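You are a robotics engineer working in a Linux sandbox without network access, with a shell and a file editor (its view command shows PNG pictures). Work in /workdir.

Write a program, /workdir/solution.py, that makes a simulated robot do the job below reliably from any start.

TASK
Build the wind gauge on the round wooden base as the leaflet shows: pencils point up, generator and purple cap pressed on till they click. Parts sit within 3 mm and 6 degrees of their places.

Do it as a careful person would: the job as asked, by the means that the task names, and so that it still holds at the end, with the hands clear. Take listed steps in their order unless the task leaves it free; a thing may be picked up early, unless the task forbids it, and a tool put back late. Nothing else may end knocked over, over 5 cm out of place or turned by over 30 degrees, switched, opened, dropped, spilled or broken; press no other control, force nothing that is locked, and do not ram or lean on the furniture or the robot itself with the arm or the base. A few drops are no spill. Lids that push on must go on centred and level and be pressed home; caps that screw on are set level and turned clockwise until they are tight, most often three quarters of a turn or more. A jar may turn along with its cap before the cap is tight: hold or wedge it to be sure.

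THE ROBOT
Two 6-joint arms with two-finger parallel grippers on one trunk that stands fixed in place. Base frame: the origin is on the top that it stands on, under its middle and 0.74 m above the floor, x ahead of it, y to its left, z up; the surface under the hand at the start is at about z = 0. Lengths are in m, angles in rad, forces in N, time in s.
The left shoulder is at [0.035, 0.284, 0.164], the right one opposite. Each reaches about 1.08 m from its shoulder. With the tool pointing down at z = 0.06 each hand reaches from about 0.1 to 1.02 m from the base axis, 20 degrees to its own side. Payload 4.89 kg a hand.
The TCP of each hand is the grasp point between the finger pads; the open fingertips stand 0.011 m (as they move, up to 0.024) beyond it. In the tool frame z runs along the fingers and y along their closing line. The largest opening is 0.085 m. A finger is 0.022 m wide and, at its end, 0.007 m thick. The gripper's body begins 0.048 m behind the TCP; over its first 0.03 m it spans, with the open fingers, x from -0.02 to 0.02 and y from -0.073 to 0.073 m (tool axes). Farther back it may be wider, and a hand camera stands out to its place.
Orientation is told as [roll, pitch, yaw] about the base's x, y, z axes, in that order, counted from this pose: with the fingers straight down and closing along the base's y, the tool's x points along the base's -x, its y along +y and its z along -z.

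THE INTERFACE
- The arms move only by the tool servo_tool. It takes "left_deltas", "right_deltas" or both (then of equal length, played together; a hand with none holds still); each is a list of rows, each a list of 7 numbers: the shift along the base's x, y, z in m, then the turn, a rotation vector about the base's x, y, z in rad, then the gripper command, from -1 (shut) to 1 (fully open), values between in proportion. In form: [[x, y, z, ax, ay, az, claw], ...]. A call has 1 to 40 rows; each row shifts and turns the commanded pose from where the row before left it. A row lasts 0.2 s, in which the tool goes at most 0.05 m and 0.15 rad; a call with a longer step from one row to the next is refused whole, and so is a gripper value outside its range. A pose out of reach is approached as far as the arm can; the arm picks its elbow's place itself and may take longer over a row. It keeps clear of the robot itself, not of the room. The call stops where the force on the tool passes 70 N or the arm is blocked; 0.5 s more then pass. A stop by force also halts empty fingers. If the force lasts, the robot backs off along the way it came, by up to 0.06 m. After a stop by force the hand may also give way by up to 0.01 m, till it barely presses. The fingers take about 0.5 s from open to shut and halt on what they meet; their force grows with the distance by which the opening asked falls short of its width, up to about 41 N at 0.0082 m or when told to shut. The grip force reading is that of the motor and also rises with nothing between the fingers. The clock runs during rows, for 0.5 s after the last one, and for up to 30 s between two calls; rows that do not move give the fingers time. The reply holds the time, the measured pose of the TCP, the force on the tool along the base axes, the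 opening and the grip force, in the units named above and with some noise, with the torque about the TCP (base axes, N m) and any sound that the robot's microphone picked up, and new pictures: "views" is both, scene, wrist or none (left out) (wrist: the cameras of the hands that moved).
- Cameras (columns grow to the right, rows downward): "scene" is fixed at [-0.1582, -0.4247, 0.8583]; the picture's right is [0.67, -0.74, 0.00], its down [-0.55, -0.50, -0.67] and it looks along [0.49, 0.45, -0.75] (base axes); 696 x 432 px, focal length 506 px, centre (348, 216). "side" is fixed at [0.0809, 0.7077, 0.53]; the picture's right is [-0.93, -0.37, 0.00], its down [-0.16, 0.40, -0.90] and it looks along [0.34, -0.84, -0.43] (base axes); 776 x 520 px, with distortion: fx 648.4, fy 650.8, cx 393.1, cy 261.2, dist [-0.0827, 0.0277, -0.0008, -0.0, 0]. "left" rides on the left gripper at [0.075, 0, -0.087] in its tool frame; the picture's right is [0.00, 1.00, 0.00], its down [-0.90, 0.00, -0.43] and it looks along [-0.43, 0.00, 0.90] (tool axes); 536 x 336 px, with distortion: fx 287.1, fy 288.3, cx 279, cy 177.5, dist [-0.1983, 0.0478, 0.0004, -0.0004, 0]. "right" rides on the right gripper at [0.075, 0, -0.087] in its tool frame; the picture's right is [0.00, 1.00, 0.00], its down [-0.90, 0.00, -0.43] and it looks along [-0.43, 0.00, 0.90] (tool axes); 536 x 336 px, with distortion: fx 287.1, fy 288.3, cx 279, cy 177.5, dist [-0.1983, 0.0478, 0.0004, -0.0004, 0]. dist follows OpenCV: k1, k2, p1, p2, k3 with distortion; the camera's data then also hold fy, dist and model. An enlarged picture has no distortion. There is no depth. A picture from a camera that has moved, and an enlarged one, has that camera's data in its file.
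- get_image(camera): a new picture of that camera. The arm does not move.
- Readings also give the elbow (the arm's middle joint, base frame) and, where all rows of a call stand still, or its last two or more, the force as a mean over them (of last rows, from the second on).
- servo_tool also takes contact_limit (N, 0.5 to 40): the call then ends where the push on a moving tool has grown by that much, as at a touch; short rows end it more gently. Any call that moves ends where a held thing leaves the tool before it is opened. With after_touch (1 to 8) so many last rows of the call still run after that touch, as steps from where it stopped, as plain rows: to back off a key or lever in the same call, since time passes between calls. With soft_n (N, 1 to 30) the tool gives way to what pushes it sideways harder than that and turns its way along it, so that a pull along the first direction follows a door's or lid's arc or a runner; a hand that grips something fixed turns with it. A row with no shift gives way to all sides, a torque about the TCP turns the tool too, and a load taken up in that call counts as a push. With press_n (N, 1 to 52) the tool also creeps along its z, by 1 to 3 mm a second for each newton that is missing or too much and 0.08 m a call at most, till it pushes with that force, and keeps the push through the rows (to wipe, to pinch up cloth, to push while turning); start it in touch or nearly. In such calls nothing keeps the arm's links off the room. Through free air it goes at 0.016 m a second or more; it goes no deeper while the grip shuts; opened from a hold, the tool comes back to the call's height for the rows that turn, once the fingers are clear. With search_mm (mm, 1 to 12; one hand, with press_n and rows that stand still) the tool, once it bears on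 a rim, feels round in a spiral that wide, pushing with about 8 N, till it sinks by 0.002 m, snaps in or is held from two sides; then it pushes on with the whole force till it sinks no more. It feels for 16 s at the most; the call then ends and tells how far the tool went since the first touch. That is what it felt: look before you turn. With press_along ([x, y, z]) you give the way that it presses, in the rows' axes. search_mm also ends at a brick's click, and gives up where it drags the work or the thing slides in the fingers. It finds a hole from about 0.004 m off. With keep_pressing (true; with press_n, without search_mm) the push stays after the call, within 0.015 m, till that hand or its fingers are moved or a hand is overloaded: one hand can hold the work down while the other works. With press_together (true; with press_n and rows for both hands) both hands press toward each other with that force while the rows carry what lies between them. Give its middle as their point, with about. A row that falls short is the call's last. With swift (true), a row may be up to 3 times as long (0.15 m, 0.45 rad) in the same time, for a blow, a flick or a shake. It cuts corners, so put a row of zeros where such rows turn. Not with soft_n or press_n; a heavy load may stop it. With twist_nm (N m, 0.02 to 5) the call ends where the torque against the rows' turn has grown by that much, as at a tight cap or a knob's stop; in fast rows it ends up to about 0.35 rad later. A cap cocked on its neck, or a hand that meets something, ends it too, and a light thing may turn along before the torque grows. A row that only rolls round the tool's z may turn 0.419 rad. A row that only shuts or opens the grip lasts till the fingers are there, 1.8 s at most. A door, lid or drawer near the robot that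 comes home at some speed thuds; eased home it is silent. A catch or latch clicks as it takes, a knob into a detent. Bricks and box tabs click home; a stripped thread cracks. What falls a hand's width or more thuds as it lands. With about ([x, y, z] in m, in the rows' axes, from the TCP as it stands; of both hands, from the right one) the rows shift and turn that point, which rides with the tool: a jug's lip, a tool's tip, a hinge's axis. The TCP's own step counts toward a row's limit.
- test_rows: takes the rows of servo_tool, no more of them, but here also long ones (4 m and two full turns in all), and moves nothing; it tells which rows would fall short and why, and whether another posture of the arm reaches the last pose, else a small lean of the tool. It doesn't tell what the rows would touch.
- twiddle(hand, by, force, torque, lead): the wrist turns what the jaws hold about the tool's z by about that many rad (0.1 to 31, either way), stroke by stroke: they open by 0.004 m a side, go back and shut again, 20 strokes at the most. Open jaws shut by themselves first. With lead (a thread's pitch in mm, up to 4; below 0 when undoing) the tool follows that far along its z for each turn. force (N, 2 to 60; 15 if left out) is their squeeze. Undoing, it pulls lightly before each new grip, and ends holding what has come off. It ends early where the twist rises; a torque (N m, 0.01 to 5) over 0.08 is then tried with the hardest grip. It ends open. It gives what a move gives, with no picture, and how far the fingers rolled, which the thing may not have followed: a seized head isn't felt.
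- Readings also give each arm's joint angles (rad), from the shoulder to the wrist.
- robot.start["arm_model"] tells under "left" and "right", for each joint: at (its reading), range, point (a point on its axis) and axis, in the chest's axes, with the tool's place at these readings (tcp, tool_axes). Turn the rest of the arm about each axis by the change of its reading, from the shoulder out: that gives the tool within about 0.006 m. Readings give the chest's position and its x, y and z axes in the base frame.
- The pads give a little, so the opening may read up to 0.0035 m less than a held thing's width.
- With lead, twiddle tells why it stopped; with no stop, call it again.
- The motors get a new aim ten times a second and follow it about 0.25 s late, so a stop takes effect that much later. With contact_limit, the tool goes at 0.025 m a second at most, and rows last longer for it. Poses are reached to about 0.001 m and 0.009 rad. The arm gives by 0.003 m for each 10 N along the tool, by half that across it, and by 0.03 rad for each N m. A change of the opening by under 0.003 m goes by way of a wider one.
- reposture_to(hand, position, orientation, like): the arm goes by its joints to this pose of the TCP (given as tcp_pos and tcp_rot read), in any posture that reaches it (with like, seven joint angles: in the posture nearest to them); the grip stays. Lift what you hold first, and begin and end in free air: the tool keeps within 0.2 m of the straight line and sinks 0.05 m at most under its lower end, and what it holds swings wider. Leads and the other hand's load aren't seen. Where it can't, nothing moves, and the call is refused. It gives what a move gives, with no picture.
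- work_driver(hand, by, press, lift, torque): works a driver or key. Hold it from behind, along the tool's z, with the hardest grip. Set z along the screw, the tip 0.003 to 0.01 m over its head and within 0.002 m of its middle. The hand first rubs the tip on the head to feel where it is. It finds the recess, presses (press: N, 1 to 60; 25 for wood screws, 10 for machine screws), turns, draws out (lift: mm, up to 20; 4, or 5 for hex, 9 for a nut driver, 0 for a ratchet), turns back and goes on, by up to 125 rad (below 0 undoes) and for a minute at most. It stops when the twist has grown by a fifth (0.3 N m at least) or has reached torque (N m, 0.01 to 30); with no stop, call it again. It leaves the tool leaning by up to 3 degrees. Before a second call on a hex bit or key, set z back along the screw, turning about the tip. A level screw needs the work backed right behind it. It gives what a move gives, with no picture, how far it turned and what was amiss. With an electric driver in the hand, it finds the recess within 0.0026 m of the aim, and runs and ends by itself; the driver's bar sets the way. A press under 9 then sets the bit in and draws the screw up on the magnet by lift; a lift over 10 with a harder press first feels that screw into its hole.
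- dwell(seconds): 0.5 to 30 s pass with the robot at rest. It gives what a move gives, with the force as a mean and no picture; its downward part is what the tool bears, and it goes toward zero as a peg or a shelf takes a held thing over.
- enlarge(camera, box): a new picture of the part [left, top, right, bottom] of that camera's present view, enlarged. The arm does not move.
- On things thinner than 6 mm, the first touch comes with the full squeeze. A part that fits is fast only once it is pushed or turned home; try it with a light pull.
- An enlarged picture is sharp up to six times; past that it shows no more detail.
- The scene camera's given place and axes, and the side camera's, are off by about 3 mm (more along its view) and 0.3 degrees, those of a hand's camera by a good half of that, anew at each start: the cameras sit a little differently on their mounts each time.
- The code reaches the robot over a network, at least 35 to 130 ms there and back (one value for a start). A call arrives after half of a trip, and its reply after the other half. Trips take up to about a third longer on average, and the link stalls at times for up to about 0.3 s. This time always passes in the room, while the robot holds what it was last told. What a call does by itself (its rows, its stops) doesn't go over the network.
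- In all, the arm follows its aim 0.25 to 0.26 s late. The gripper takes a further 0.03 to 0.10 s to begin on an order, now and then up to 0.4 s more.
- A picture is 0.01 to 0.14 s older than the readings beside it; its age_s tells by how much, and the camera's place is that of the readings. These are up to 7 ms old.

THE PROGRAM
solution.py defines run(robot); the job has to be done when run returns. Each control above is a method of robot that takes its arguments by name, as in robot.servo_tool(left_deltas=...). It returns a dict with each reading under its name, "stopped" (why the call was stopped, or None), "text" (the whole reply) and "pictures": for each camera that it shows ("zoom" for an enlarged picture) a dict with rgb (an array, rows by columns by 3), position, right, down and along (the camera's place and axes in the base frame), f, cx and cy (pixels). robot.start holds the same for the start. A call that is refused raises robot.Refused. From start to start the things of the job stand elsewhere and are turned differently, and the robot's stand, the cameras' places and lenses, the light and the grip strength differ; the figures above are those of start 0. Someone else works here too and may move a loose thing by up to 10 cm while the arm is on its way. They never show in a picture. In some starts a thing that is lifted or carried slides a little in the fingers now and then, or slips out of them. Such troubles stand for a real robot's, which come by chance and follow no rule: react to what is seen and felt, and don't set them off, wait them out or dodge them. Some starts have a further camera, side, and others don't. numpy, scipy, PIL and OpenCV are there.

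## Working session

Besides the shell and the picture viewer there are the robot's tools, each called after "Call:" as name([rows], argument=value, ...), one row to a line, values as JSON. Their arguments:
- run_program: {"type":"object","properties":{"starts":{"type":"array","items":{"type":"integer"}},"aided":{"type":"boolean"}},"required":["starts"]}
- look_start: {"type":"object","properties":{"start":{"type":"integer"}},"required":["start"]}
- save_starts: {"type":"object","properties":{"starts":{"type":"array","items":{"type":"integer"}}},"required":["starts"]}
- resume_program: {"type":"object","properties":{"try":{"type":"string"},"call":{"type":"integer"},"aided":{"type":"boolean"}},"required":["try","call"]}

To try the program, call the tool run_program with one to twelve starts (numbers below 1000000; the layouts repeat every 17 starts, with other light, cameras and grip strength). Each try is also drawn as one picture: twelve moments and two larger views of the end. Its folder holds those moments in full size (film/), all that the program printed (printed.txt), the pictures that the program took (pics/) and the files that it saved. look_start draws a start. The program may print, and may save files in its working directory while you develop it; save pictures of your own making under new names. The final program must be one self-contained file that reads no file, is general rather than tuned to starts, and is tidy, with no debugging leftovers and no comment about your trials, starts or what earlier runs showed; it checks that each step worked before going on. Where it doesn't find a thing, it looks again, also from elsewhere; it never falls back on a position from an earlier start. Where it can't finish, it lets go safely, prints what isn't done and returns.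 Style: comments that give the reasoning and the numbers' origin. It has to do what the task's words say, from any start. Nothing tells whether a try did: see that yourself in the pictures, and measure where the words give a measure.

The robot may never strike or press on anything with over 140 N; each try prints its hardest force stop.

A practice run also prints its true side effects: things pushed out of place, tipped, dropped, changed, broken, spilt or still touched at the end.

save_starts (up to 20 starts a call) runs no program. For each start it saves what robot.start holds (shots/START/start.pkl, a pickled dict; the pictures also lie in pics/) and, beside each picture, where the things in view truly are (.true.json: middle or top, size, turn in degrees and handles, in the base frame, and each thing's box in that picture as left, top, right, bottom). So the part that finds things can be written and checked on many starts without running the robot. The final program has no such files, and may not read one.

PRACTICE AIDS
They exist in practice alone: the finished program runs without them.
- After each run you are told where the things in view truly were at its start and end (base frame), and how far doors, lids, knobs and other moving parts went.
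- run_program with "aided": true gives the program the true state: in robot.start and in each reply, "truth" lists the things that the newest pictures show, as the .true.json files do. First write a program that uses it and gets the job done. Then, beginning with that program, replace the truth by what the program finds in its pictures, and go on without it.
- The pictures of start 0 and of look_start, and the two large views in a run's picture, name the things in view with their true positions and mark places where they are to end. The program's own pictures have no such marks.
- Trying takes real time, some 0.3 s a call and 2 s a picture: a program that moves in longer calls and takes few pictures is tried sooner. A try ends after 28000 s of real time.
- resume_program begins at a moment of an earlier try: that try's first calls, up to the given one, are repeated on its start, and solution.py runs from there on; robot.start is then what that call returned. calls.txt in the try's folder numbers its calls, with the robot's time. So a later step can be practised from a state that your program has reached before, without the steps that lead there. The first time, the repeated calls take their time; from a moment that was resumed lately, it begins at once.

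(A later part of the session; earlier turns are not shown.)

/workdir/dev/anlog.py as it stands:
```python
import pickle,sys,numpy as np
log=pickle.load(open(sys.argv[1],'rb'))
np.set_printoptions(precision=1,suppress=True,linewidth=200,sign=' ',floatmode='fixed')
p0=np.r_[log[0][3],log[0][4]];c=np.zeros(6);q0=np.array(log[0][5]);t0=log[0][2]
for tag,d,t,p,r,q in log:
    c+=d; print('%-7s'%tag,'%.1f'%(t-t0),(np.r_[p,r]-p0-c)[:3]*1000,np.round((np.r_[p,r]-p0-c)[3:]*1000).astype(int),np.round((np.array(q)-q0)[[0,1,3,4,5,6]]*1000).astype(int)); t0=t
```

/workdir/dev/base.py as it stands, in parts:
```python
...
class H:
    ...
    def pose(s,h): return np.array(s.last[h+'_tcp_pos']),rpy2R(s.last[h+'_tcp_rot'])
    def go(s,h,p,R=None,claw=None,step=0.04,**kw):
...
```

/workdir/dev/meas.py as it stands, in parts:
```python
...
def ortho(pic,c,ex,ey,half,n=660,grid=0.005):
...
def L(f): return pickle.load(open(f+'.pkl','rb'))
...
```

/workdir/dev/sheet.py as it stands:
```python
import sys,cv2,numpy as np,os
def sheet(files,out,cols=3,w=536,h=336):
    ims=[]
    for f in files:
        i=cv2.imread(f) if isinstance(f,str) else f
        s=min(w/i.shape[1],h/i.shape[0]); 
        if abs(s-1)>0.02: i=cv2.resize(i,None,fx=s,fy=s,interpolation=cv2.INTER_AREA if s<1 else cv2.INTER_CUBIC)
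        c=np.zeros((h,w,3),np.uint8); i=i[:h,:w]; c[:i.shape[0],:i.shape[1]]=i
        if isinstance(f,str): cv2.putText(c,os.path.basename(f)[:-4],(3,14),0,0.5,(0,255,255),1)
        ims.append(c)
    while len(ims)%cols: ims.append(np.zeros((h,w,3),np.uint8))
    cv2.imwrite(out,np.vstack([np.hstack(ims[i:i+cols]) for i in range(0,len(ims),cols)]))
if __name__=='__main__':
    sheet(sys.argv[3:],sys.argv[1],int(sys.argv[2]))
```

```bash
cd /workdir; python3 dev/anlog.py runs/007_start0/log.pkl
```

```text
z       0.0 [ 0.0  0.0  0.0] [ 0  0  0] [ 0  0  0  0  0  0]
tiny    1.0 [-0.0  0.0  0.0] [ 0  0  0] [ 0  0 -2  0  2  0]
tiny    1.0 [ 0.1  0.0  0.0] [ 0  0  0] [ 0  0 -2  0  2  0]
tiny    0.9 [-0.0  0.0  0.0] [ 0  0  0] [ 0  0 -2  0  2  0]
tiny    1.0 [ 0.0  0.0  0.0] [ 0  0  0] [ 0  0 -2  0  2  0]
tiny    1.0 [-0.0  0.0  0.0] [ 0  0  0] [ 0  0 -2  0  2  0]
tiny    0.9 [ 0.0  0.0 -0.1] [ 0  0  0] [ 0  0 -2  0  2  0]
tiny    1.0 [-0.0  0.0  0.0] [ 0  0  0] [ 0  0 -2  0  2  0]
tiny    1.0 [ 0.0  0.0  0.0] [ 0  0  0] [ 0  0 -2  0  2  0]
tiny    0.9 [-0.0  0.0  0.0] [ 0  0  0] [ 0  0 -2  0  2  0]
tiny    1.0 [ 0.0  0.0  0.0] [ 0  0  0] [ 0  0 -2  0  2  0]
.3      1.0 [ 0.5  1.0 -0.3] [ 0  0  0] [ 0  2 -3  0  2  0]
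.3      1.0 [ 1.1  0.0 -1.0] [ 0  0  0] [-2  4 -2  4  2 -2]
.3      0.9 [ 0.8  0.0 -1.0] [ 0  0  0] [-2  4 -2  4  2 -2]
.3      1.0 [ 0.9 -0.6 -1.4] [ 0  0  0] [-4  2  0  4  2 -4]
.3      0.9 [ 0.9  0.2 -1.8] [ 0  0  0] [-2  5 -2  6  2 -2]
.3      1.0 [ 0.6  0.2 -1.8] [ 0  0  0] [-2  5 -2  6  2 -2]
.3      1.0 [ 0.9  1.1 -2.0] [ 0  0  0] [-2  7 -3  6  2 -2]
.3      1.0 [ 1.2  0.1 -2.0] [ 0  0  0] [-5  7 -3  6  2 -4]
.3      0.9 [ 0.9  0.1 -2.0] [ 0  0  0] [-5  7 -3  6  2 -4]
.3      1.0 [ 1.6  0.3 -1.4] [ 0  0  0] [-5  9 -5  4  2 -5]
.3      1.0 [ 1.3  0.3 -1.3] [ 0  0  0] [-5  9 -5  4  2 -5]
.3      0.9 [ 1.5  0.7 -1.9] [ 0  0  0] [-5 11 -7  6  2 -5]
2       1.0 [ 1.6 -0.3 -1.7] [ 0  0  0] [-11  12  -9   6   0  -9]
2       1.0 [ 1.0 -0.3 -1.9] [ 0  0  0] [-12  14 -10   6   0 -11]
2       0.9 [ 2.3  0.1 -1.9] [ 0  0  0] [-16  19 -16   6   0 -14]
2       1.0 [ 2.1  0.1 -3.0] [ 0  0  0] [-12  18 -10   9   2 -12]
2       1.0 [ 1.7  0.1 -2.1] [ 0  0  0] [-9 12 -9  6  2 -9]
2       1.0 [ 0.9  0.3 -1.9] [ 0  0  0] [-5  9 -5  6  2 -5]
2       0.9 [ 0.4  0.4 -2.0] [ 0  0  0] [-7 11 -7  6  2 -7]
2       1.0 [ 0.6  1.0 -2.2] [ 0  0  0] [ -9  16 -10   6   2  -9]
2       1.0 [ 1.2  0.7 -2.0] [ 0  0  0] [-12  19 -16   6   0 -12]
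2       0.9 [ 1.2  0.9 -1.7] [ 0  0  0] [-11  16 -12   4   2 -11]
2       1.0 [ 1.1  0.8 -1.8] [ 0  0  0] [-7 12 -9  6  2 -7]
2       1.0 [ 1.7  0.9 -1.7] [ 0  0  0] [-5 11 -7  6  2 -5]
10x1    2.7 [ 1.8  0.1 -1.6] [ 0  0  0] [ -7   0 -24 -24   2  -5]
10x1    2.8 [ 1.7  0.2 -1.7] [ 0  0  0] [-7  9 -7  4  2 -7]
10x1    2.8 [ 1.2 -0.4 -1.7] [ 0  0  0] [ -7  -2 -23 -22   2  -7]
10x1    2.7 [ 1.1 -0.4 -1.1] [ 0  0  0] [-7  7 -5  4  2 -7]
10x1    2.8 [ 1.6  0.3 -2.3] [ 0  0  0] [ -7   2 -23 -21   2  -5]
10x1    2.8 [ 1.2  0.7 -1.8] [ 0  0  0] [-5  9 -5  6  2 -5]
10x1    2.7 [ 1.2  0.6 -1.3] [ 0  0  0] [ -5   0 -24 -24   2  -5]
10x1    2.8 [ 1.2  0.7 -1.7] [ 0  0  0] [-5  9 -5  6  2 -5]
10x1    2.8 [ 1.8  1.3 -3.0] [ 0  0  0] [ -5   4 -24 -21   2  -5]
10x1    2.7 [ 1.4 -0.3 -2.7] [ 0  0  0] [-7  9 -2  7  2 -7]
1x10    1.0 [ 0.7 -1.0 -2.7] [ 0  0  0] [ -7  -3 -19 -21   2  -7]
1x10    1.0 [ 2.1 -1.0 -2.1] [ 0  0  0] [-9  9 -3  6  0 -9]
1x10    0.9 [ 2.0 -1.1 -1.6] [ 0  0  0] [ -9  -2 -23 -24   2  -9]
1x10    1.0 [ 2.1  0.2 -1.0] [ 0  0  0] [-7  9 -7  2  2 -7]
1x10    1.0 [ 1.0  0.7 -0.3] [ 0  0  0] [ -5   0 -26 -26   2  -4]
1x10    1.0 [ 1.1  0.9 -2.0] [ 0  0  0] [-5 11 -5  6  2 -4]
1x10    0.9 [ 1.1  0.8 -1.4] [ 0  0  0] [ -5   0 -24 -24   2  -4]
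1x10    1.0 [ 1.1  0.9 -1.3] [ 0  0  0] [-5  9 -7  4  2 -4]
1x10    1.0 [ 0.9  0.7 -0.9] [ 0  0  0] [ -5   0 -26 -26   2  -4]
1x10    0.9 [ 1.1  0.6 -1.3] [ 0  0  0] [-5  9 -7  4  2 -4]
cl      1.4 [ 1.2  0.9 -1.8] [ 0  0  0] [ -5   5 -17 -12   2  -4]
cl      1.4 [ 1.2  1.0 -1.3] [ 0  0  0] [-5 11 -7  4  2 -4]
cl      1.3 [ 0.8 -0.2 -0.8] [ 0  0  0] [ -5   2 -17 -15   2  -5]
cl      1.4 [ 1.5 -1.0 -1.7] [ 0  0  0] [-9  7 -3  4  2 -9]
cl      1.4 [ 0.8 -0.6 -1.5] [ 0  0  0] [ -7   2 -14 -12   2  -7]
cl      1.3 [ 1.5 -0.1 -1.8] [ 0  0  0] [-7  9 -5  4  2 -7]
cl      1.4 [ 1.2 -0.2 -1.7] [ 0  0  0] [ -7   2 -16 -12   2  -5]
cl      1.4 [ 2.1 -1.0 -1.5] [ 0  0  0] [-9  7 -5  4  2 -9]
cl      1.4 [ 1.7  0.1 -2.6] [ 0  0  0] [ -7   4 -16 -10   2  -7]
cl      1.3 [ 1.8  0.1 -2.2] [ 0  0  0] [-7 11 -5  6  2 -7]
cl.3    1.1 [ 1.5  0.1 -2.2] [ 0  0  0] [-7 11 -5  6  2 -7]
cl.3    1.0 [ 1.2  0.1 -2.2] [ 0  0  0] [-7 11 -5  6  2 -7]
cl.3    1.0 [ 1.5 -0.5 -1.1] [ 0  0  0] [-9  9 -7  4  0 -9]
cl.3    0.9 [ 2.0  0.0 -1.2] [ 0  0  0] [-9 11 -9  4  2 -9]
cl.3    1.0 [ 1.7 -0.1 -1.2] [ 0  0  0] [-9 11 -9  4  2 -9]
cl.3    1.0 [ 0.7 -0.5 -2.3] [ 0  0  0] [-9  9 -5  6  2 -9]
cl.3    0.9 [ 1.1  0.2 -2.3] [ 0  0  0] [-9 12 -7  6  2 -9]
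cl.3    1.0 [ 0.8  0.1 -2.3] [ 0  0  0] [-9 12 -7  6  2 -9]
cl.3    1.0 [ 1.3 -0.7 -2.3] [ 0  0  0] [-11  12  -7   6   0 -11]
cl.3    0.9 [ 1.0 -0.7 -2.3] [ 0  0  0] [-11  12  -7   6   2 -11]
soft.3  1.0 [ 1.9 -0.7 -2.1] [ 0  0  0] [-12  14  -9   6   2 -12]
soft.3  1.0 [ 1.6 -0.7 -2.1] [ 0  0  0] [-12  14  -9   6   2 -12]
soft.3  1.0 [ 1.3 -0.7 -2.1] [ 0  0  0] [-12  14  -9   6   2 -12]
soft.3  0.9 [ 1.0 -0.7 -2.1] [ 0  0  0] [-12  14  -9   6   2 -12]
soft.3  1.0 [ 0.7 -0.7 -2.1] [ 0  0  0] [-12  14  -9   6   2 -12]
soft.3  1.0 [ 1.2 -0.2 -2.6] [ 0  0  0] [-12  16 -10   7   2 -12]
soft.3  0.9 [ 1.5 -0.9 -2.5] [ 0  0  0] [-14  16 -10   7   2 -14]
soft.3  1.0 [ 1.2 -0.9 -2.5] [ 0  0  0] [-14  16 -10   7   2 -14]
soft.3  1.0 [ 0.9 -0.9 -2.5] [ 0  0  0] [-14  16 -10   7   2 -14]
soft.3  0.9 [ 1.5  0.0 -2.4] [ 0  0  0] [-14  19 -12   7   2 -14]
claw    1.0 [ 1.5  0.0 -2.5] [ 0  0  0] [-14  19 -12   7   2 -14]
claw    1.0 [ 1.5  0.0 -2.4] [ 0  0  0] [-14  19 -12   7   2 -14]
claw    1.1 [ 1.4  0.0 -2.5] [ 0  0  0] [-14  19 -12   7   2 -14]
claw    1.2 [ 1.4  0.0 -2.5] [ 0  0  0] [-14  19 -12   7   2 -14]
claw    1.0 [ 1.4  0.0 -2.5] [ 0  0  0] [-14  19 -12   7   2 -14]
claw    1.2 [ 1.9 -0.4 -2.6] [ 0  0  0] [-16  18 -12   7   0 -16]
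```

```bash
cd /workdir; python3 - <<'E'
import sys,pickle; sys.path.insert(0,'/workdir/dev')
from base import *
np.set_printoptions(precision=2,suppress=True,linewidth=200)
log=pickle.load(open('runs/007_start0/log.pkl','rb'))
P=np.array([[.06,-.42,0],[.06,-.282,0],[.06,-.413,.425],[.452,-.413,.425],[.452,-.286,.425],[.552,-.286,.325]])+[0,0,.164]
A=np.array([[0,0,1],[0,1,0],[0,1,0],[0,-1,0],[-1,0,0],[0,0,-1.]]); q0=np.array([0,0,1,1,1,0])*np.pi/2
def fk(q):
    T=np.eye(4)
    for i in range(6):
        M=np.eye(4);M[:3,:3]=Rot.from_rotvec(A[i]*(q[i]-q0[i])).as_matrix();M[:3,3]=P[i]-M[:3,:3]@P[i];T=T@M
    return (T@[.552,-.286,.347,1])[:3],Rot.from_matrix(T[:3,:3]).as_rotvec()
print(log[0])
E=[]
for l in log[10:40]:
    q=np.array(l[5])[[0,1,3,4,5,6]]; d=np.degrees(q); ql=np.radians(np.round(d,1))
    p,r=fk(ql); print(d, (p-l[3])*1000, r*1000, l[4])
E
```

```text
('z', array([0, 0, 0, 0, 0, 0]), 4.7, [0.3485, -0.0504, 0.2018], [0.002, 0.0, 0.0], [0.618, -0.035, 0.0, 1.986, 1.951, 1.569, 0.618])
[ 35.41  -2.01 113.67 111.78  90.01  35.41] [0.53 0.19 0.18] [ 1.01 -1.42  0.  ] [0.002, 0.0, 0.0]
[ 35.41  -1.89 113.62 111.78  90.01  35.41] [ 0.33 -0.38  0.5 ] [ 1.01 -1.42  0.  ] [0.002, 0.0, 0.0]
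[ 35.29  -1.78 113.67 112.01  90.01  35.29] [ 0.27  0.25 -0.05] [ 1.01 -1.42  0.  ] [0.002, 0.0, 0.0]
[ 35.29  -1.78 113.67 112.01  90.01  35.29] [ 0.27  0.25 -0.05] [ 1.01 -1.42  0.  ] [0.002, 0.0, 0.0]
[ 35.18  -1.89 113.79 112.01  90.01  35.18] [-0.09 -0.08  0.33] [ 1.01 -1.43 -0.  ] [0.002, 0.0, 0.0]
[ 35.29  -1.72 113.67 112.13  90.01  35.29] [-0.03  0.33  0.14] [ 1.01 -1.42  0.  ] [0.002, 0.0, 0.0]
[ 35.29  -1.72 113.67 112.13  90.01  35.29] [-0.03  0.33  0.14] [ 1.01 -1.42  0.  ] [0.002, 0.0, 0.0]
[ 35.29  -1.6  113.62 112.13  90.01  35.29] [-0.03 -0.14  0.36] [ 1.01 -1.42  0.  ] [0.002, 0.0, 0.0]
[ 35.12  -1.6  113.62 112.13  90.01  35.18] [ 0.66 -0.16  0.36] [ 1.   -1.43 -1.75] [0.002, 0.0, 0.0]
[ 35.12  -1.6  113.62 112.13  90.01  35.18] [ 0.66 -0.16  0.36] [ 1.   -1.43 -1.75] [0.002, 0.0, 0.0]
[ 35.12  -1.49 113.5  112.01  90.01  35.12] [-0.08 -0.18 -0.39] [ 0. -0. -0.] [0.002, 0.0, 0.0]
[ 35.12  -1.49 113.5  112.01  90.01  35.12] [-0.08 -0.18 -0.49] [ 0. -0. -0.] [0.002, 0.0, 0.0]
[ 35.12  -1.38 113.39 112.13  90.01  35.12] [0.38 0.09 0.3 ] [ 1.   -1.43 -0.  ] [0.002, 0.0, 0.0]
[ 34.78  -1.32 113.27 112.13  89.9   34.89] [0.58 0.32 0.12] [ 2.43 -0.43 -1.74] [0.002, 0.0, 0.0]
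[ 34.72  -1.2  113.22 112.13  89.9   34.78] [0.43 0.22 0.34] [ 2.43 -0.44 -1.74] [0.002, 0.0, 0.0]
[ 34.49  -0.92 112.87 112.13  89.9   34.61] [0.26 0.04 0.38] [ 2.43 -0.45 -1.74] [0.002, 0.0, 0.0]
[ 34.72  -0.97 113.22 112.3   90.01  34.72] [0.37 0.03 0.2 ] [ 0.99 -1.43  0.  ] [0.002, 0.0, 0.0]
[ 34.89  -1.32 113.27 112.13  90.01  34.89] [0.08 0.09 0.52] [ 1.   -1.43 -0.  ] [0.002, 0.0, 0.0]
[ 35.12  -1.49 113.5  112.13  90.01  35.12] [0.37 0.07 0.28] [ 1.   -1.43  0.  ] [0.002, 0.0, 0.0]
[ 35.01  -1.38 113.39 112.13  90.01  35.01] [ 0.12 -0.12  0.4 ] [ 1.   -1.43  0.  ] [0.002, 0.0, 0.0]
[ 34.89  -1.09 113.22 112.13  90.01  34.89] [-0.17 -0.35 -0.16] [-0.  0. -0.] [0.002, 0.0, 0.0]
[ 34.72  -0.92 112.87 112.13  89.9   34.72] [0.06 0.49 0.48] [ 2.43 -0.44  0.  ] [0.002, 0.0, 0.0]
[ 34.78  -1.09 113.1  112.01  90.01  34.78] [ 0.09 -0.62 -0.02] [ 0. -0.  0.] [0.002, 0.0, 0.0]
[ 35.01  -1.32 113.27 112.13  90.01  35.01] [ 0.03 -0.09  0.22] [ 1.   -1.43 -0.  ] [0.002, 0.0, 0.0]
[ 35.12  -1.38 113.39 112.13  90.01  35.12] [ 0.18 -0.11  0.1 ] [ 1.   -1.43 -0.  ] [0.002, 0.0, 0.0]
[ 35.01  -2.01 112.41 110.41  90.01  35.12] [-0.03 -0.34 -0.1 ] [-0.    0.   -1.75] [0.002, 0.0, 0.0]
[ 35.01  -1.49 113.39 112.01  90.01  35.01] [ 0.42 -0.2   0.72] [ 1.   -1.43  0.  ] [0.002, 0.0, 0.0]
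[ 35.01  -2.12 112.47 110.52  90.01  35.01] [ 0.31 -0.03  0.15] [ 1.   -1.43 -0.  ] [0.002, 0.0, 0.0]
[ 35.01  -1.6  113.5  112.01  90.01  35.01] [ 0.42 -0.02  0.1 ] [ 1.   -1.43  0.  ] [0.002, 0.0, 0.0]
[ 35.01  -1.89 112.47 110.58  90.01  35.12] [ 0.39 -0.39 -0.66] [-0.    0.   -1.75] [0.002, 0.0, 0.0]
```

```bash
cd /workdir; cat dev/base.py > solution.py; cat >> solution.py <<'E'
def run(robot):
    h=H(robot)
    h.go('left',[0.35,0.40,0.28]); h.go('right',[0.35,-0.05,0.27])
    log=[('z',np.zeros(6),0,[0.35,-0.05,0.27],[0,0,0],[0]*7)]
    Z=[0,0,0,0,0,0,1]
    def do(tag,rows,**kw):
        r=robot.servo_tool(right_deltas=[list(map(float,x)) for x in rows],**kw)
        log.append((tag,np.array(rows)[:,:6].sum(0),r['time'],r['right_tcp_pos'],r['right_tcp_rot'],r['right_joint angles']))
        return r
    do('z',[Z,Z])
    for i in range(20): do('.1',[[1e-4,0,0,0,0,0,1]])
    for i in range(12): do('rx',[[0,0,0,0.002,0,0,1]])
    for i in range(6): do('updown',[[0,0,0.002,0,0,0,1],[0,0,-0.002,0,0,0,1]])
    for i in range(8): r=do('press',[Z],press_n=2)
    print(r['text'])
    for i in range(2): do('z',[Z])
    for i in range(3): do('up',[[0,0,0.002,0,0,0,1]])
    pickle.dump(log,open('log.pkl','wb'))
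E
sed -i 's/,np.round((np.array(q)-q0)\[\[0,1,3,4,5,6\]\]\*1000).astype(int))/,(np.array(p)-p0[:3])*1000)/' dev/anlog.py
```

```text
(no output)
```

Call:
run_program(starts=[0], aided=true)

```text
start 0: the program ran to its end; ended at 45 s after 54 calls; force stops 0; side effects: none; picture: runs/008_start0/film.png
truly, at the start (base frame, m): half pencil middle [0.27, 0.07, 0.056], turned -90.0 degrees; spacer sleeve middle [0.205, 0.123, 0.032], turned 16.0 degrees; half pencil middle [0.325, 0.07, 0.056], turned -70.0 degrees; spacer sleeve middle [0.408, 0.084, 0.032], turned -20.0 degrees; half pencil middle [0.38, 0.07, 0.056], turned -50.0 degrees; spacer sleeve middle [0.427, -0.027, 0.032], turned -112.0 degrees; tower deck middle [0.206, -0.015, 0.022], turned 102.0 degrees; rotor hub middle [0.442, -0.253, 0.021], turned 98.0 degrees; wind scoop middle [0.241, -0.291, 0.019], turned -40.0 degrees; wind scoop middle [0.213, -0.121, 0.016], turned 4.0 degrees; wind scoop middle [0.152, -0.294, 0.007], turned 1.0 degrees; wind scoop middle [0.458, -0.156, 0.019], turned 87.0 degrees; locking disc middle [0.12, -0.213, 0.004], turned -59.0 degrees; small generator middle [0.301, -0.173, 0.043], turned -163.0 degrees; spindle cap middle [0.314, -0.27, 0.02], turned 68.0 degrees; tower base middle [0.335, -0.045, 0.028], turned -90.0 degrees
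truly, at the end (base frame, m): half pencil middle [0.27, 0.07, 0.056], turned -90.0 degrees; spacer sleeve middle [0.205, 0.123, 0.032], turned 16.0 degrees; half pencil middle [0.325, 0.07, 0.056], turned -70.0 degrees; spacer sleeve middle [0.408, 0.084, 0.032], turned -20.0 degrees; half pencil middle [0.38, 0.07, 0.056], turned -50.0 degrees; spacer sleeve middle [0.427, -0.027, 0.032], turned -112.0 degrees; tower deck middle [0.206, -0.015, 0.022], turned 102.0 degrees; rotor hub middle [0.442, -0.253, 0.021], turned 98.0 degrees; wind scoop middle [0.241, -0.291, 0.019], turned -40.0 degrees; wind scoop middle [0.213, -0.121, 0.016], turned 4.0 degrees; wind scoop middle [0.152, -0.294, 0.007], turned 1.0 degrees; wind scoop middle [0.458, -0.156, 0.019], turned 87.0 degrees; locking disc middle [0.12, -0.213, 0.004], turned -59.0 degrees; small generator middle [0.301, -0.173, 0.043], turned -163.0 degrees; spindle cap middle [0.314, -0.27, 0.02], turned 68.0 degrees; tower base middle [0.335, -0.045, 0.028], turned -90.0 degrees
time: 41.1
left_tcp_pos: [0.3478, 0.399, 0.2809]
left_tcp_rot: [0.0, 0.0, 0.0]
left_ft_force: [-1.3, -0.5, 0.3]
left_wrist_torque: [0.01, 0.01, -0.04]
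left_opening: 0.085
left_gripper_force: 0.1
left_joint angles: [-0.41, -0.59, 0.0, 2.147, 1.557, 1.571, -0.41]
left_elbow: [-0.1526, 0.3209, 0.5174]
right_tcp_pos: [0.3523, -0.0506, 0.2645]
right_tcp_rot: [0.023, 0.005, 0.0]
right_ft_force: [-0.2, 0.4, 0.4]
right_wrist_torque: [0.0, 0.0, 0.01]
right_opening: 0.0851
right_gripper_force: 0.1
right_joint angles: [0.602, -0.084, 0.0, 1.866, 1.791, 1.55, 0.602]
right_elbow: [0.027, -0.4326, 0.5874]
right joints allow a turn about the tool's z of: [2.443, -3.665]
chest position: [0.0, 0.0, 0.164]
chest axes: [[1.0, 0.0, 0.0], [0.0, 1.0, 0.0], [0.0, 0.0, 1.0]]
```

```bash
cd /workdir; python3 dev/anlog.py runs/008_start0/log.pkl
```

```text
z       0.0 [ 0.0  0.0  0.0] [ 0  0  0] [ 0.0  0.0  0.0]
z       4.5 [ 0.1 -0.3  3.9] [ 2  0  0] [ 0.1 -0.3  3.9]
.1      0.8 [ 0.1 -0.3  2.5] [ 2  0  0] [ 0.2 -0.3  2.5]
.1      0.8 [ 0.0 -0.3  2.6] [ 2  0  0] [ 0.2 -0.3  2.6]
.1      0.7 [ 0.6  0.5  1.7] [ 2  0  0] [ 0.9  0.5  1.7]
.1      0.8 [ 0.5  0.5  1.8] [ 2  0  0] [ 0.9  0.5  1.8]
.1      0.8 [ 0.3  0.4  0.8] [ 2  0  0] [ 0.8  0.4  0.8]
.1      0.7 [ 0.2  0.4  0.8] [ 2  0  0] [ 0.8  0.4  0.8]
.1      0.8 [ 0.7 -0.3  0.8] [ 2  0  0] [ 1.4 -0.3  0.8]
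.1      0.8 [ 0.6 -0.2  0.8] [ 2  0  0] [ 1.4 -0.2  0.8]
.1      0.7 [-0.4 -1.1  0.7] [ 2  0  0] [ 0.5 -1.1  0.7]
.1      0.8 [-0.5 -1.1  0.6] [ 2  0  0] [ 0.5 -1.1  0.6]
.1      0.8 [ 0.3 -0.4  0.6] [ 2  0  0] [ 1.4 -0.4  0.6]
.1      0.8 [-0.7 -1.1  0.6] [ 2  0  0] [ 0.5 -1.1  0.6]
.1      0.7 [-0.5 -0.9  0.5] [ 2  0  0] [ 0.8 -0.9  0.5]
.1      0.8 [ 0.2 -1.6  0.4] [ 2  0  0] [ 1.6 -1.6  0.4]
.1      0.8 [-0.6 -0.8  0.4] [ 2  0  0] [ 0.9 -0.8  0.4]
.1      0.7 [ 0.1  0.0  0.4] [ 2  0  0] [ 1.7  0.0  0.4]
.1      0.8 [ 0.0  0.0  0.4] [ 2  0  0] [ 1.7  0.0  0.4]
.1      0.8 [-0.1  0.0  0.4] [ 2  0  0] [ 1.7  0.0  0.4]
.1      0.7 [-0.2  0.0  0.4] [ 2  0  0] [ 1.7  0.0  0.4]
.1      0.8 [-0.3  0.0  0.4] [ 2  0  0] [ 1.7  0.0  0.4]
rx      0.8 [ 1.2 -0.4  0.3] [ 0  0  0] [ 3.2 -0.4  0.3]
rx      0.7 [ 0.7  0.1  0.3] [-2  0  0] [ 2.7  0.1  0.3]
rx      0.8 [ 0.1 -0.4  0.2] [-4  0  0] [ 2.1 -0.4  0.2]
rx      0.8 [ 0.2 -0.1  0.1] [ 1  0  0] [ 2.2 -0.1  0.1]
rx      0.8 [ 0.2 -0.2  0.0] [-1  0  0] [ 2.2 -0.2  0.0]
rx      0.7 [ 0.2 -0.2  0.0] [-3  0  0] [ 2.2 -0.2  0.0]
rx      0.8 [ 0.2 -0.2  0.0] [-5  0  0] [ 2.2 -0.2  0.0]
rx      0.8 [-0.6  0.6  0.3] [ 5 -2  0] [ 1.4  0.6  0.3]
rx      0.7 [-0.7  0.7  0.1] [-2 -2  0] [ 1.3  0.7  0.1]
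rx      0.8 [-0.6  0.7  0.1] [-4 -2  0] [ 1.4  0.7  0.1]
rx      0.8 [-0.7  0.7  0.1] [-6 -2  0] [ 1.3  0.7  0.1]
rx      0.7 [-0.6  0.6  0.1] [-1  5  0] [ 1.4  0.6  0.1]
updown  1.0 [-0.6  0.6 -0.1] [-1  5  0] [ 1.4  0.6 -0.1]
updown  1.0 [ 0.3  0.4  0.1] [-1  5  0] [ 2.3  0.4  0.1]
updown  0.9 [ 0.8  0.1  0.4] [-1  5  0] [ 2.8  0.1  0.4]
updown  1.0 [ 0.2 -0.7  1.2] [-1  5  0] [ 2.2 -0.7  1.2]
updown  1.0 [ 0.2 -0.7  1.1] [-1  5  0] [ 2.2 -0.7  1.1]
updown  0.9 [ 0.1 -1.0  0.7] [-1  5  0] [ 2.1 -1.0  0.7]
press   0.8 [ 0.0 -0.6 -0.3] [-1  5  0] [ 2.0 -0.6 -0.3]
press   0.8 [ 0.2 -0.8 -1.6] [-1  5  0] [ 2.2 -0.8 -1.6]
press   0.7 [ 0.2 -0.8 -1.5] [-1  5  0] [ 2.2 -0.8 -1.5]
press   0.8 [ 0.1 -0.7 -2.5] [-1  5  0] [ 2.1 -0.7 -2.5]
press   0.8 [ 0.3 -0.7 -3.5] [-1  5  0] [ 2.3 -0.7 -3.5]
press   0.8 [ 0.2 -0.7 -4.6] [-1  5  0] [ 2.2 -0.7 -4.6]
press   0.7 [ 0.2 -0.7 -4.5] [-1  5  0] [ 2.2 -0.7 -4.5]
press   0.8 [ 0.3 -0.6 -5.5] [-1  5  0] [ 2.3 -0.6 -5.5]
z       0.8 [ 0.3 -0.6 -5.4] [-1  5  0] [ 2.3 -0.6 -5.4]
z       0.7 [ 0.3 -0.6 -5.4] [-1  5  0] [ 2.3 -0.6 -5.4]
up      0.8 [ 0.2 -0.5 -5.9] [-1  5  0] [ 2.2 -0.5 -3.9]
up      0.8 [ 0.3 -0.6 -5.8] [-1  4  0] [ 2.3 -0.6 -1.8]
up      0.7 [ 0.3 -0.5 -5.9] [-1  5  0] [ 2.3 -0.5  0.1]
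```

```bash
cd /workdir; cat dev/base.py > solution.py; cat >> solution.py <<'E'
def run(robot):
    h=H(robot)
    h.go('left',[0.35,0.40,0.28]); h.go('right',[0.35,-0.05,0.27])
    log=[('z',np.zeros(6),0,[0.35,-0.05,0.27],[0,0,0],[0]*7)]
    Z=[0,0,0,0,0,0,1]
    def do(tag,rows,**kw):
        r=robot.servo_tool(right_deltas=[list(map(float,x)) for x in rows],**kw)
        log.append((tag,np.array(rows)[:,:6].sum(0),r['time'],r['right_tcp_pos'],r['right_tcp_rot'],r['right_joint angles']))
        return r
    do('z',[Z,Z])
    do('press',[Z],press_n=1)
    for i in range(10): do('x2',[[0.002*(-1)**(i//2),0,0,0,0,0,1]])
    for i in range(4): do('cl',[[0,0,-0.002,0,0,0,1]]*3,contact_limit=5)
    for i in range(4): do('y20',[[0,0.02*(-1)**i,0,0,0,0,1],Z])
    for i in range(4): do('x2',[[0.002*(-1)**(i//2),0,0,0,0,0,1]])
    for i in range(8): do('px2',[[0.002*(-1)**(i//2),0,0,0,0,0,1]],press_n=1)
    for i in range(4): do('rx',[[0,0,0,0.02*(-1)**i,0,0,1]])
    for i in range(2): do('y100',[[0,0.04*(-1)**i,0,0,0,0,1]]*3+[Z])
    for i in range(4): do('x2',[[0.002*(-1)**(i//2),0,0,0,0,0,1]])
    for i in range(6): do('sx2',[[0.002*(-1)**(i//2),0,0,0,0,0,1]],soft_n=30)
    pickle.dump(log,open('log.pkl','wb'))
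E
```

```text
(no output)
```

Call:
run_program(starts=[0], aided=true)

```text
start 0: the program ran to its end; ended at 44 s after 50 calls; force stops 0; side effects: none; picture: runs/009_start0/film.png
truly, at the start (base frame, m): half pencil middle [0.27, 0.07, 0.056], turned -90.0 degrees; spacer sleeve middle [0.205, 0.123, 0.032], turned 16.0 degrees; half pencil middle [0.325, 0.07, 0.056], turned -70.0 degrees; spacer sleeve middle [0.408, 0.084, 0.032], turned -20.0 degrees; half pencil middle [0.38, 0.07, 0.056], turned -50.0 degrees; spacer sleeve middle [0.427, -0.027, 0.032], turned -112.0 degrees; tower deck middle [0.206, -0.015, 0.022], turned 102.0 degrees; rotor hub middle [0.442, -0.253, 0.021], turned 98.0 degrees; wind scoop middle [0.241, -0.291, 0.019], turned -40.0 degrees; wind scoop middle [0.213, -0.121, 0.016], turned 4.0 degrees; wind scoop middle [0.152, -0.294, 0.007], turned 1.0 degrees; wind scoop middle [0.458, -0.156, 0.019], turned 87.0 degrees; locking disc middle [0.12, -0.213, 0.004], turned -59.0 degrees; small generator middle [0.301, -0.173, 0.043], turned -163.0 degrees; spindle cap middle [0.314, -0.27, 0.02], turned 68.0 degrees; tower base middle [0.335, -0.045, 0.028], turned -90.0 degrees
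truly, at the end (base frame, m): half pencil middle [0.27, 0.07, 0.056], turned -90.0 degrees; spacer sleeve middle [0.205, 0.123, 0.032], turned 16.0 degrees; half pencil middle [0.325, 0.07, 0.056], turned -70.0 degrees; spacer sleeve middle [0.408, 0.084, 0.032], turned -20.0 degrees; half pencil middle [0.38, 0.07, 0.056], turned -50.0 degrees; spacer sleeve middle [0.427, -0.027, 0.032], turned -112.0 degrees; tower deck middle [0.206, -0.015, 0.022], turned 102.0 degrees; rotor hub middle [0.442, -0.253, 0.021], turned 98.0 degrees; wind scoop middle [0.241, -0.291, 0.019], turned -40.0 degrees; wind scoop middle [0.213, -0.121, 0.016], turned 4.0 degrees; wind scoop middle [0.152, -0.294, 0.007], turned 1.0 degrees; wind scoop middle [0.458, -0.156, 0.019], turned 87.0 degrees; locking disc middle [0.12, -0.213, 0.004], turned -59.0 degrees; small generator middle [0.301, -0.173, 0.043], turned -163.0 degrees; spindle cap middle [0.314, -0.27, 0.02], turned 68.0 degrees; tower base middle [0.335, -0.045, 0.028], turned -90.0 degrees
```

```bash
cd /workdir; python3 dev/anlog.py runs/009_start0/log.pkl | cut -c1-45
```

```text
z       0.0 [ 0.0  0.0  0.0] [ 0  0  0] [ 0.0
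z       4.5 [ 0.0 -0.7  3.5] [ 2  0  0] [ 0.0
press   0.8 [ 0.0 -0.7  3.5] [ 2  0  0] [ 0.0
x2      0.8 [-0.4  0.9  3.5] [ 2  0  0] [ 1.6
x2      0.7 [ 0.4  0.7  3.3] [ 2  0  0] [ 4.4
x2      0.8 [ 0.8  0.7  3.5] [ 2  0  0] [ 2.8
x2      0.8 [ 0.9  0.2  3.3] [ 2  0  0] [ 0.9
x2      0.8 [ 0.1  0.9  3.4] [ 2  0  0] [ 2.1
x2      0.7 [ 0.1  0.3  4.2] [ 2  0  0] [ 4.1
x2      0.8 [ 0.6 -0.4  3.9] [ 2  0  0] [ 2.6
x2      0.7 [ 0.3 -0.4  3.8] [ 2  0  0] [ 0.3
x2      0.8 [-0.4 -0.1  4.0] [ 2  0  0] [ 1.6
x2      0.8 [-0.1 -0.5  4.0] [ 2  0  0] [ 3.9
cl      1.2 [ 0.8  0.2  3.8] [ 2  0  0] [ 4.8
cl      1.1 [-0.1 -0.4  3.1] [ 2  0  0] [ 3.9
cl      1.2 [ 0.3 -0.8  2.8] [ 2  0  0] [  4.
cl      1.2 [-0.3 -1.3  2.3] [ 2  0  0] [  3.
y20     0.9 [-1.6  1.2  2.5] [ 0  0  0] [  2.
y20     1.0 [-0.5  2.0  2.3] [ 2  0  0] [  3.
y20     1.0 [-0.7  1.5  3.8] [ 0  0  0] [  3.
y20     0.9 [-0.6  1.3  2.8] [ 2  0  0] [  3.
x2      0.8 [-0.3  0.6  2.8] [ 2  0  0] [  5.
x2      0.8 [ 0.6  0.5  3.6] [ 2  0  0] [  8.
x2      0.8 [ 1.0  0.6  3.5] [ 2  0  0] [  7.
x2      0.7 [ 0.8  0.7  3.4] [ 2  0  0] [  4.
px2     0.8 [ 0.3  0.5  3.4] [ 2  0  0] [  6.
px2     0.7 [ 1.1  0.3  2.4] [ 2  0  0] [  9.
px2     0.8 [ 0.6  0.6  2.2] [ 2  0  0] [  6.
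px2     0.8 [ 0.4  0.6  2.1] [ 2  0  0] [  4.
px2     0.8 [ 0.6  0.5  1.1] [ 2  0  0] [  6.
px2     0.7 [ 0.1  0.5  1.1] [ 2  0  0] [  8.
px2     0.8 [ 0.9  0.5  1.1] [ 2  0  0] [  6.
px2     0.8 [ 0.5  0.5  1.1] [ 2  0  0] [  4.
rx      0.7 [ 0.5  0.5  0.9] [ 1 -2  0] [  4.
rx      0.8 [ 0.3  0.5  0.2] [ 2  0  0] [  4.
rx      0.8 [ 1.0 -0.4  0.2] [ 3 -2  0] [  5.
rx      0.7 [ 1.3  0.0  0.4] [ 2 -2  0] [  5.
y100    1.4 [ 1.8  3.5  1.4] [ 0 -2  0] [  5.
y100    1.4 [-0.9  0.4  1.4] [ 4 -2  0] [  3.
x2      0.8 [-1.4  0.4  1.2] [ 2 -2  0] [  4.
x2      0.7 [-0.3  1.1  1.3] [ 2  0  0] [  7.
x2      0.8 [ 0.0  1.3  1.5] [ 2 -2  0] [  6.
x2      0.7 [ 0.6  1.1  1.4] [ 2 -2  0] [  4.
sx2     0.8 [ 0.1  1.3  1.4] [ 2 -2  0] [  6.
sx2     0.8 [ 0.5  1.1  1.3] [ 2 -2  0] [  8.
sx2     0.8 [ 0.1  1.4  1.3] [ 2 -2  0] [  6.
sx2     0.7 [ 0.9  1.4  1.1] [ 2 -2  0] [  4.
sx2     0.8 [ 0.2  1.2  1.1] [ 2 -2  0] [  6.
sx2     0.8 [ 0.2  1.0  1.2] [ 2 -2  0] [  8.
```

```bash
cd /workdir
python3 - <<'E'
import sys; sys.path.insert(0,'/workdir/dev')
from meas import *
R='runs/006_start0/'; ims=[]
for k in range(4):
    z=L(R+f'g{k}'); p=np.array(z['read']['right_tcp_pos'])
    ims.append(ortho(z,p+[0,0.011 if k else 0,0.06],[-1,0,0],[0,0,1],0.11,grid=0.01))
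sheet(ims,'pics/a.png',2,660,660)
E
```

```text
(no output)
```

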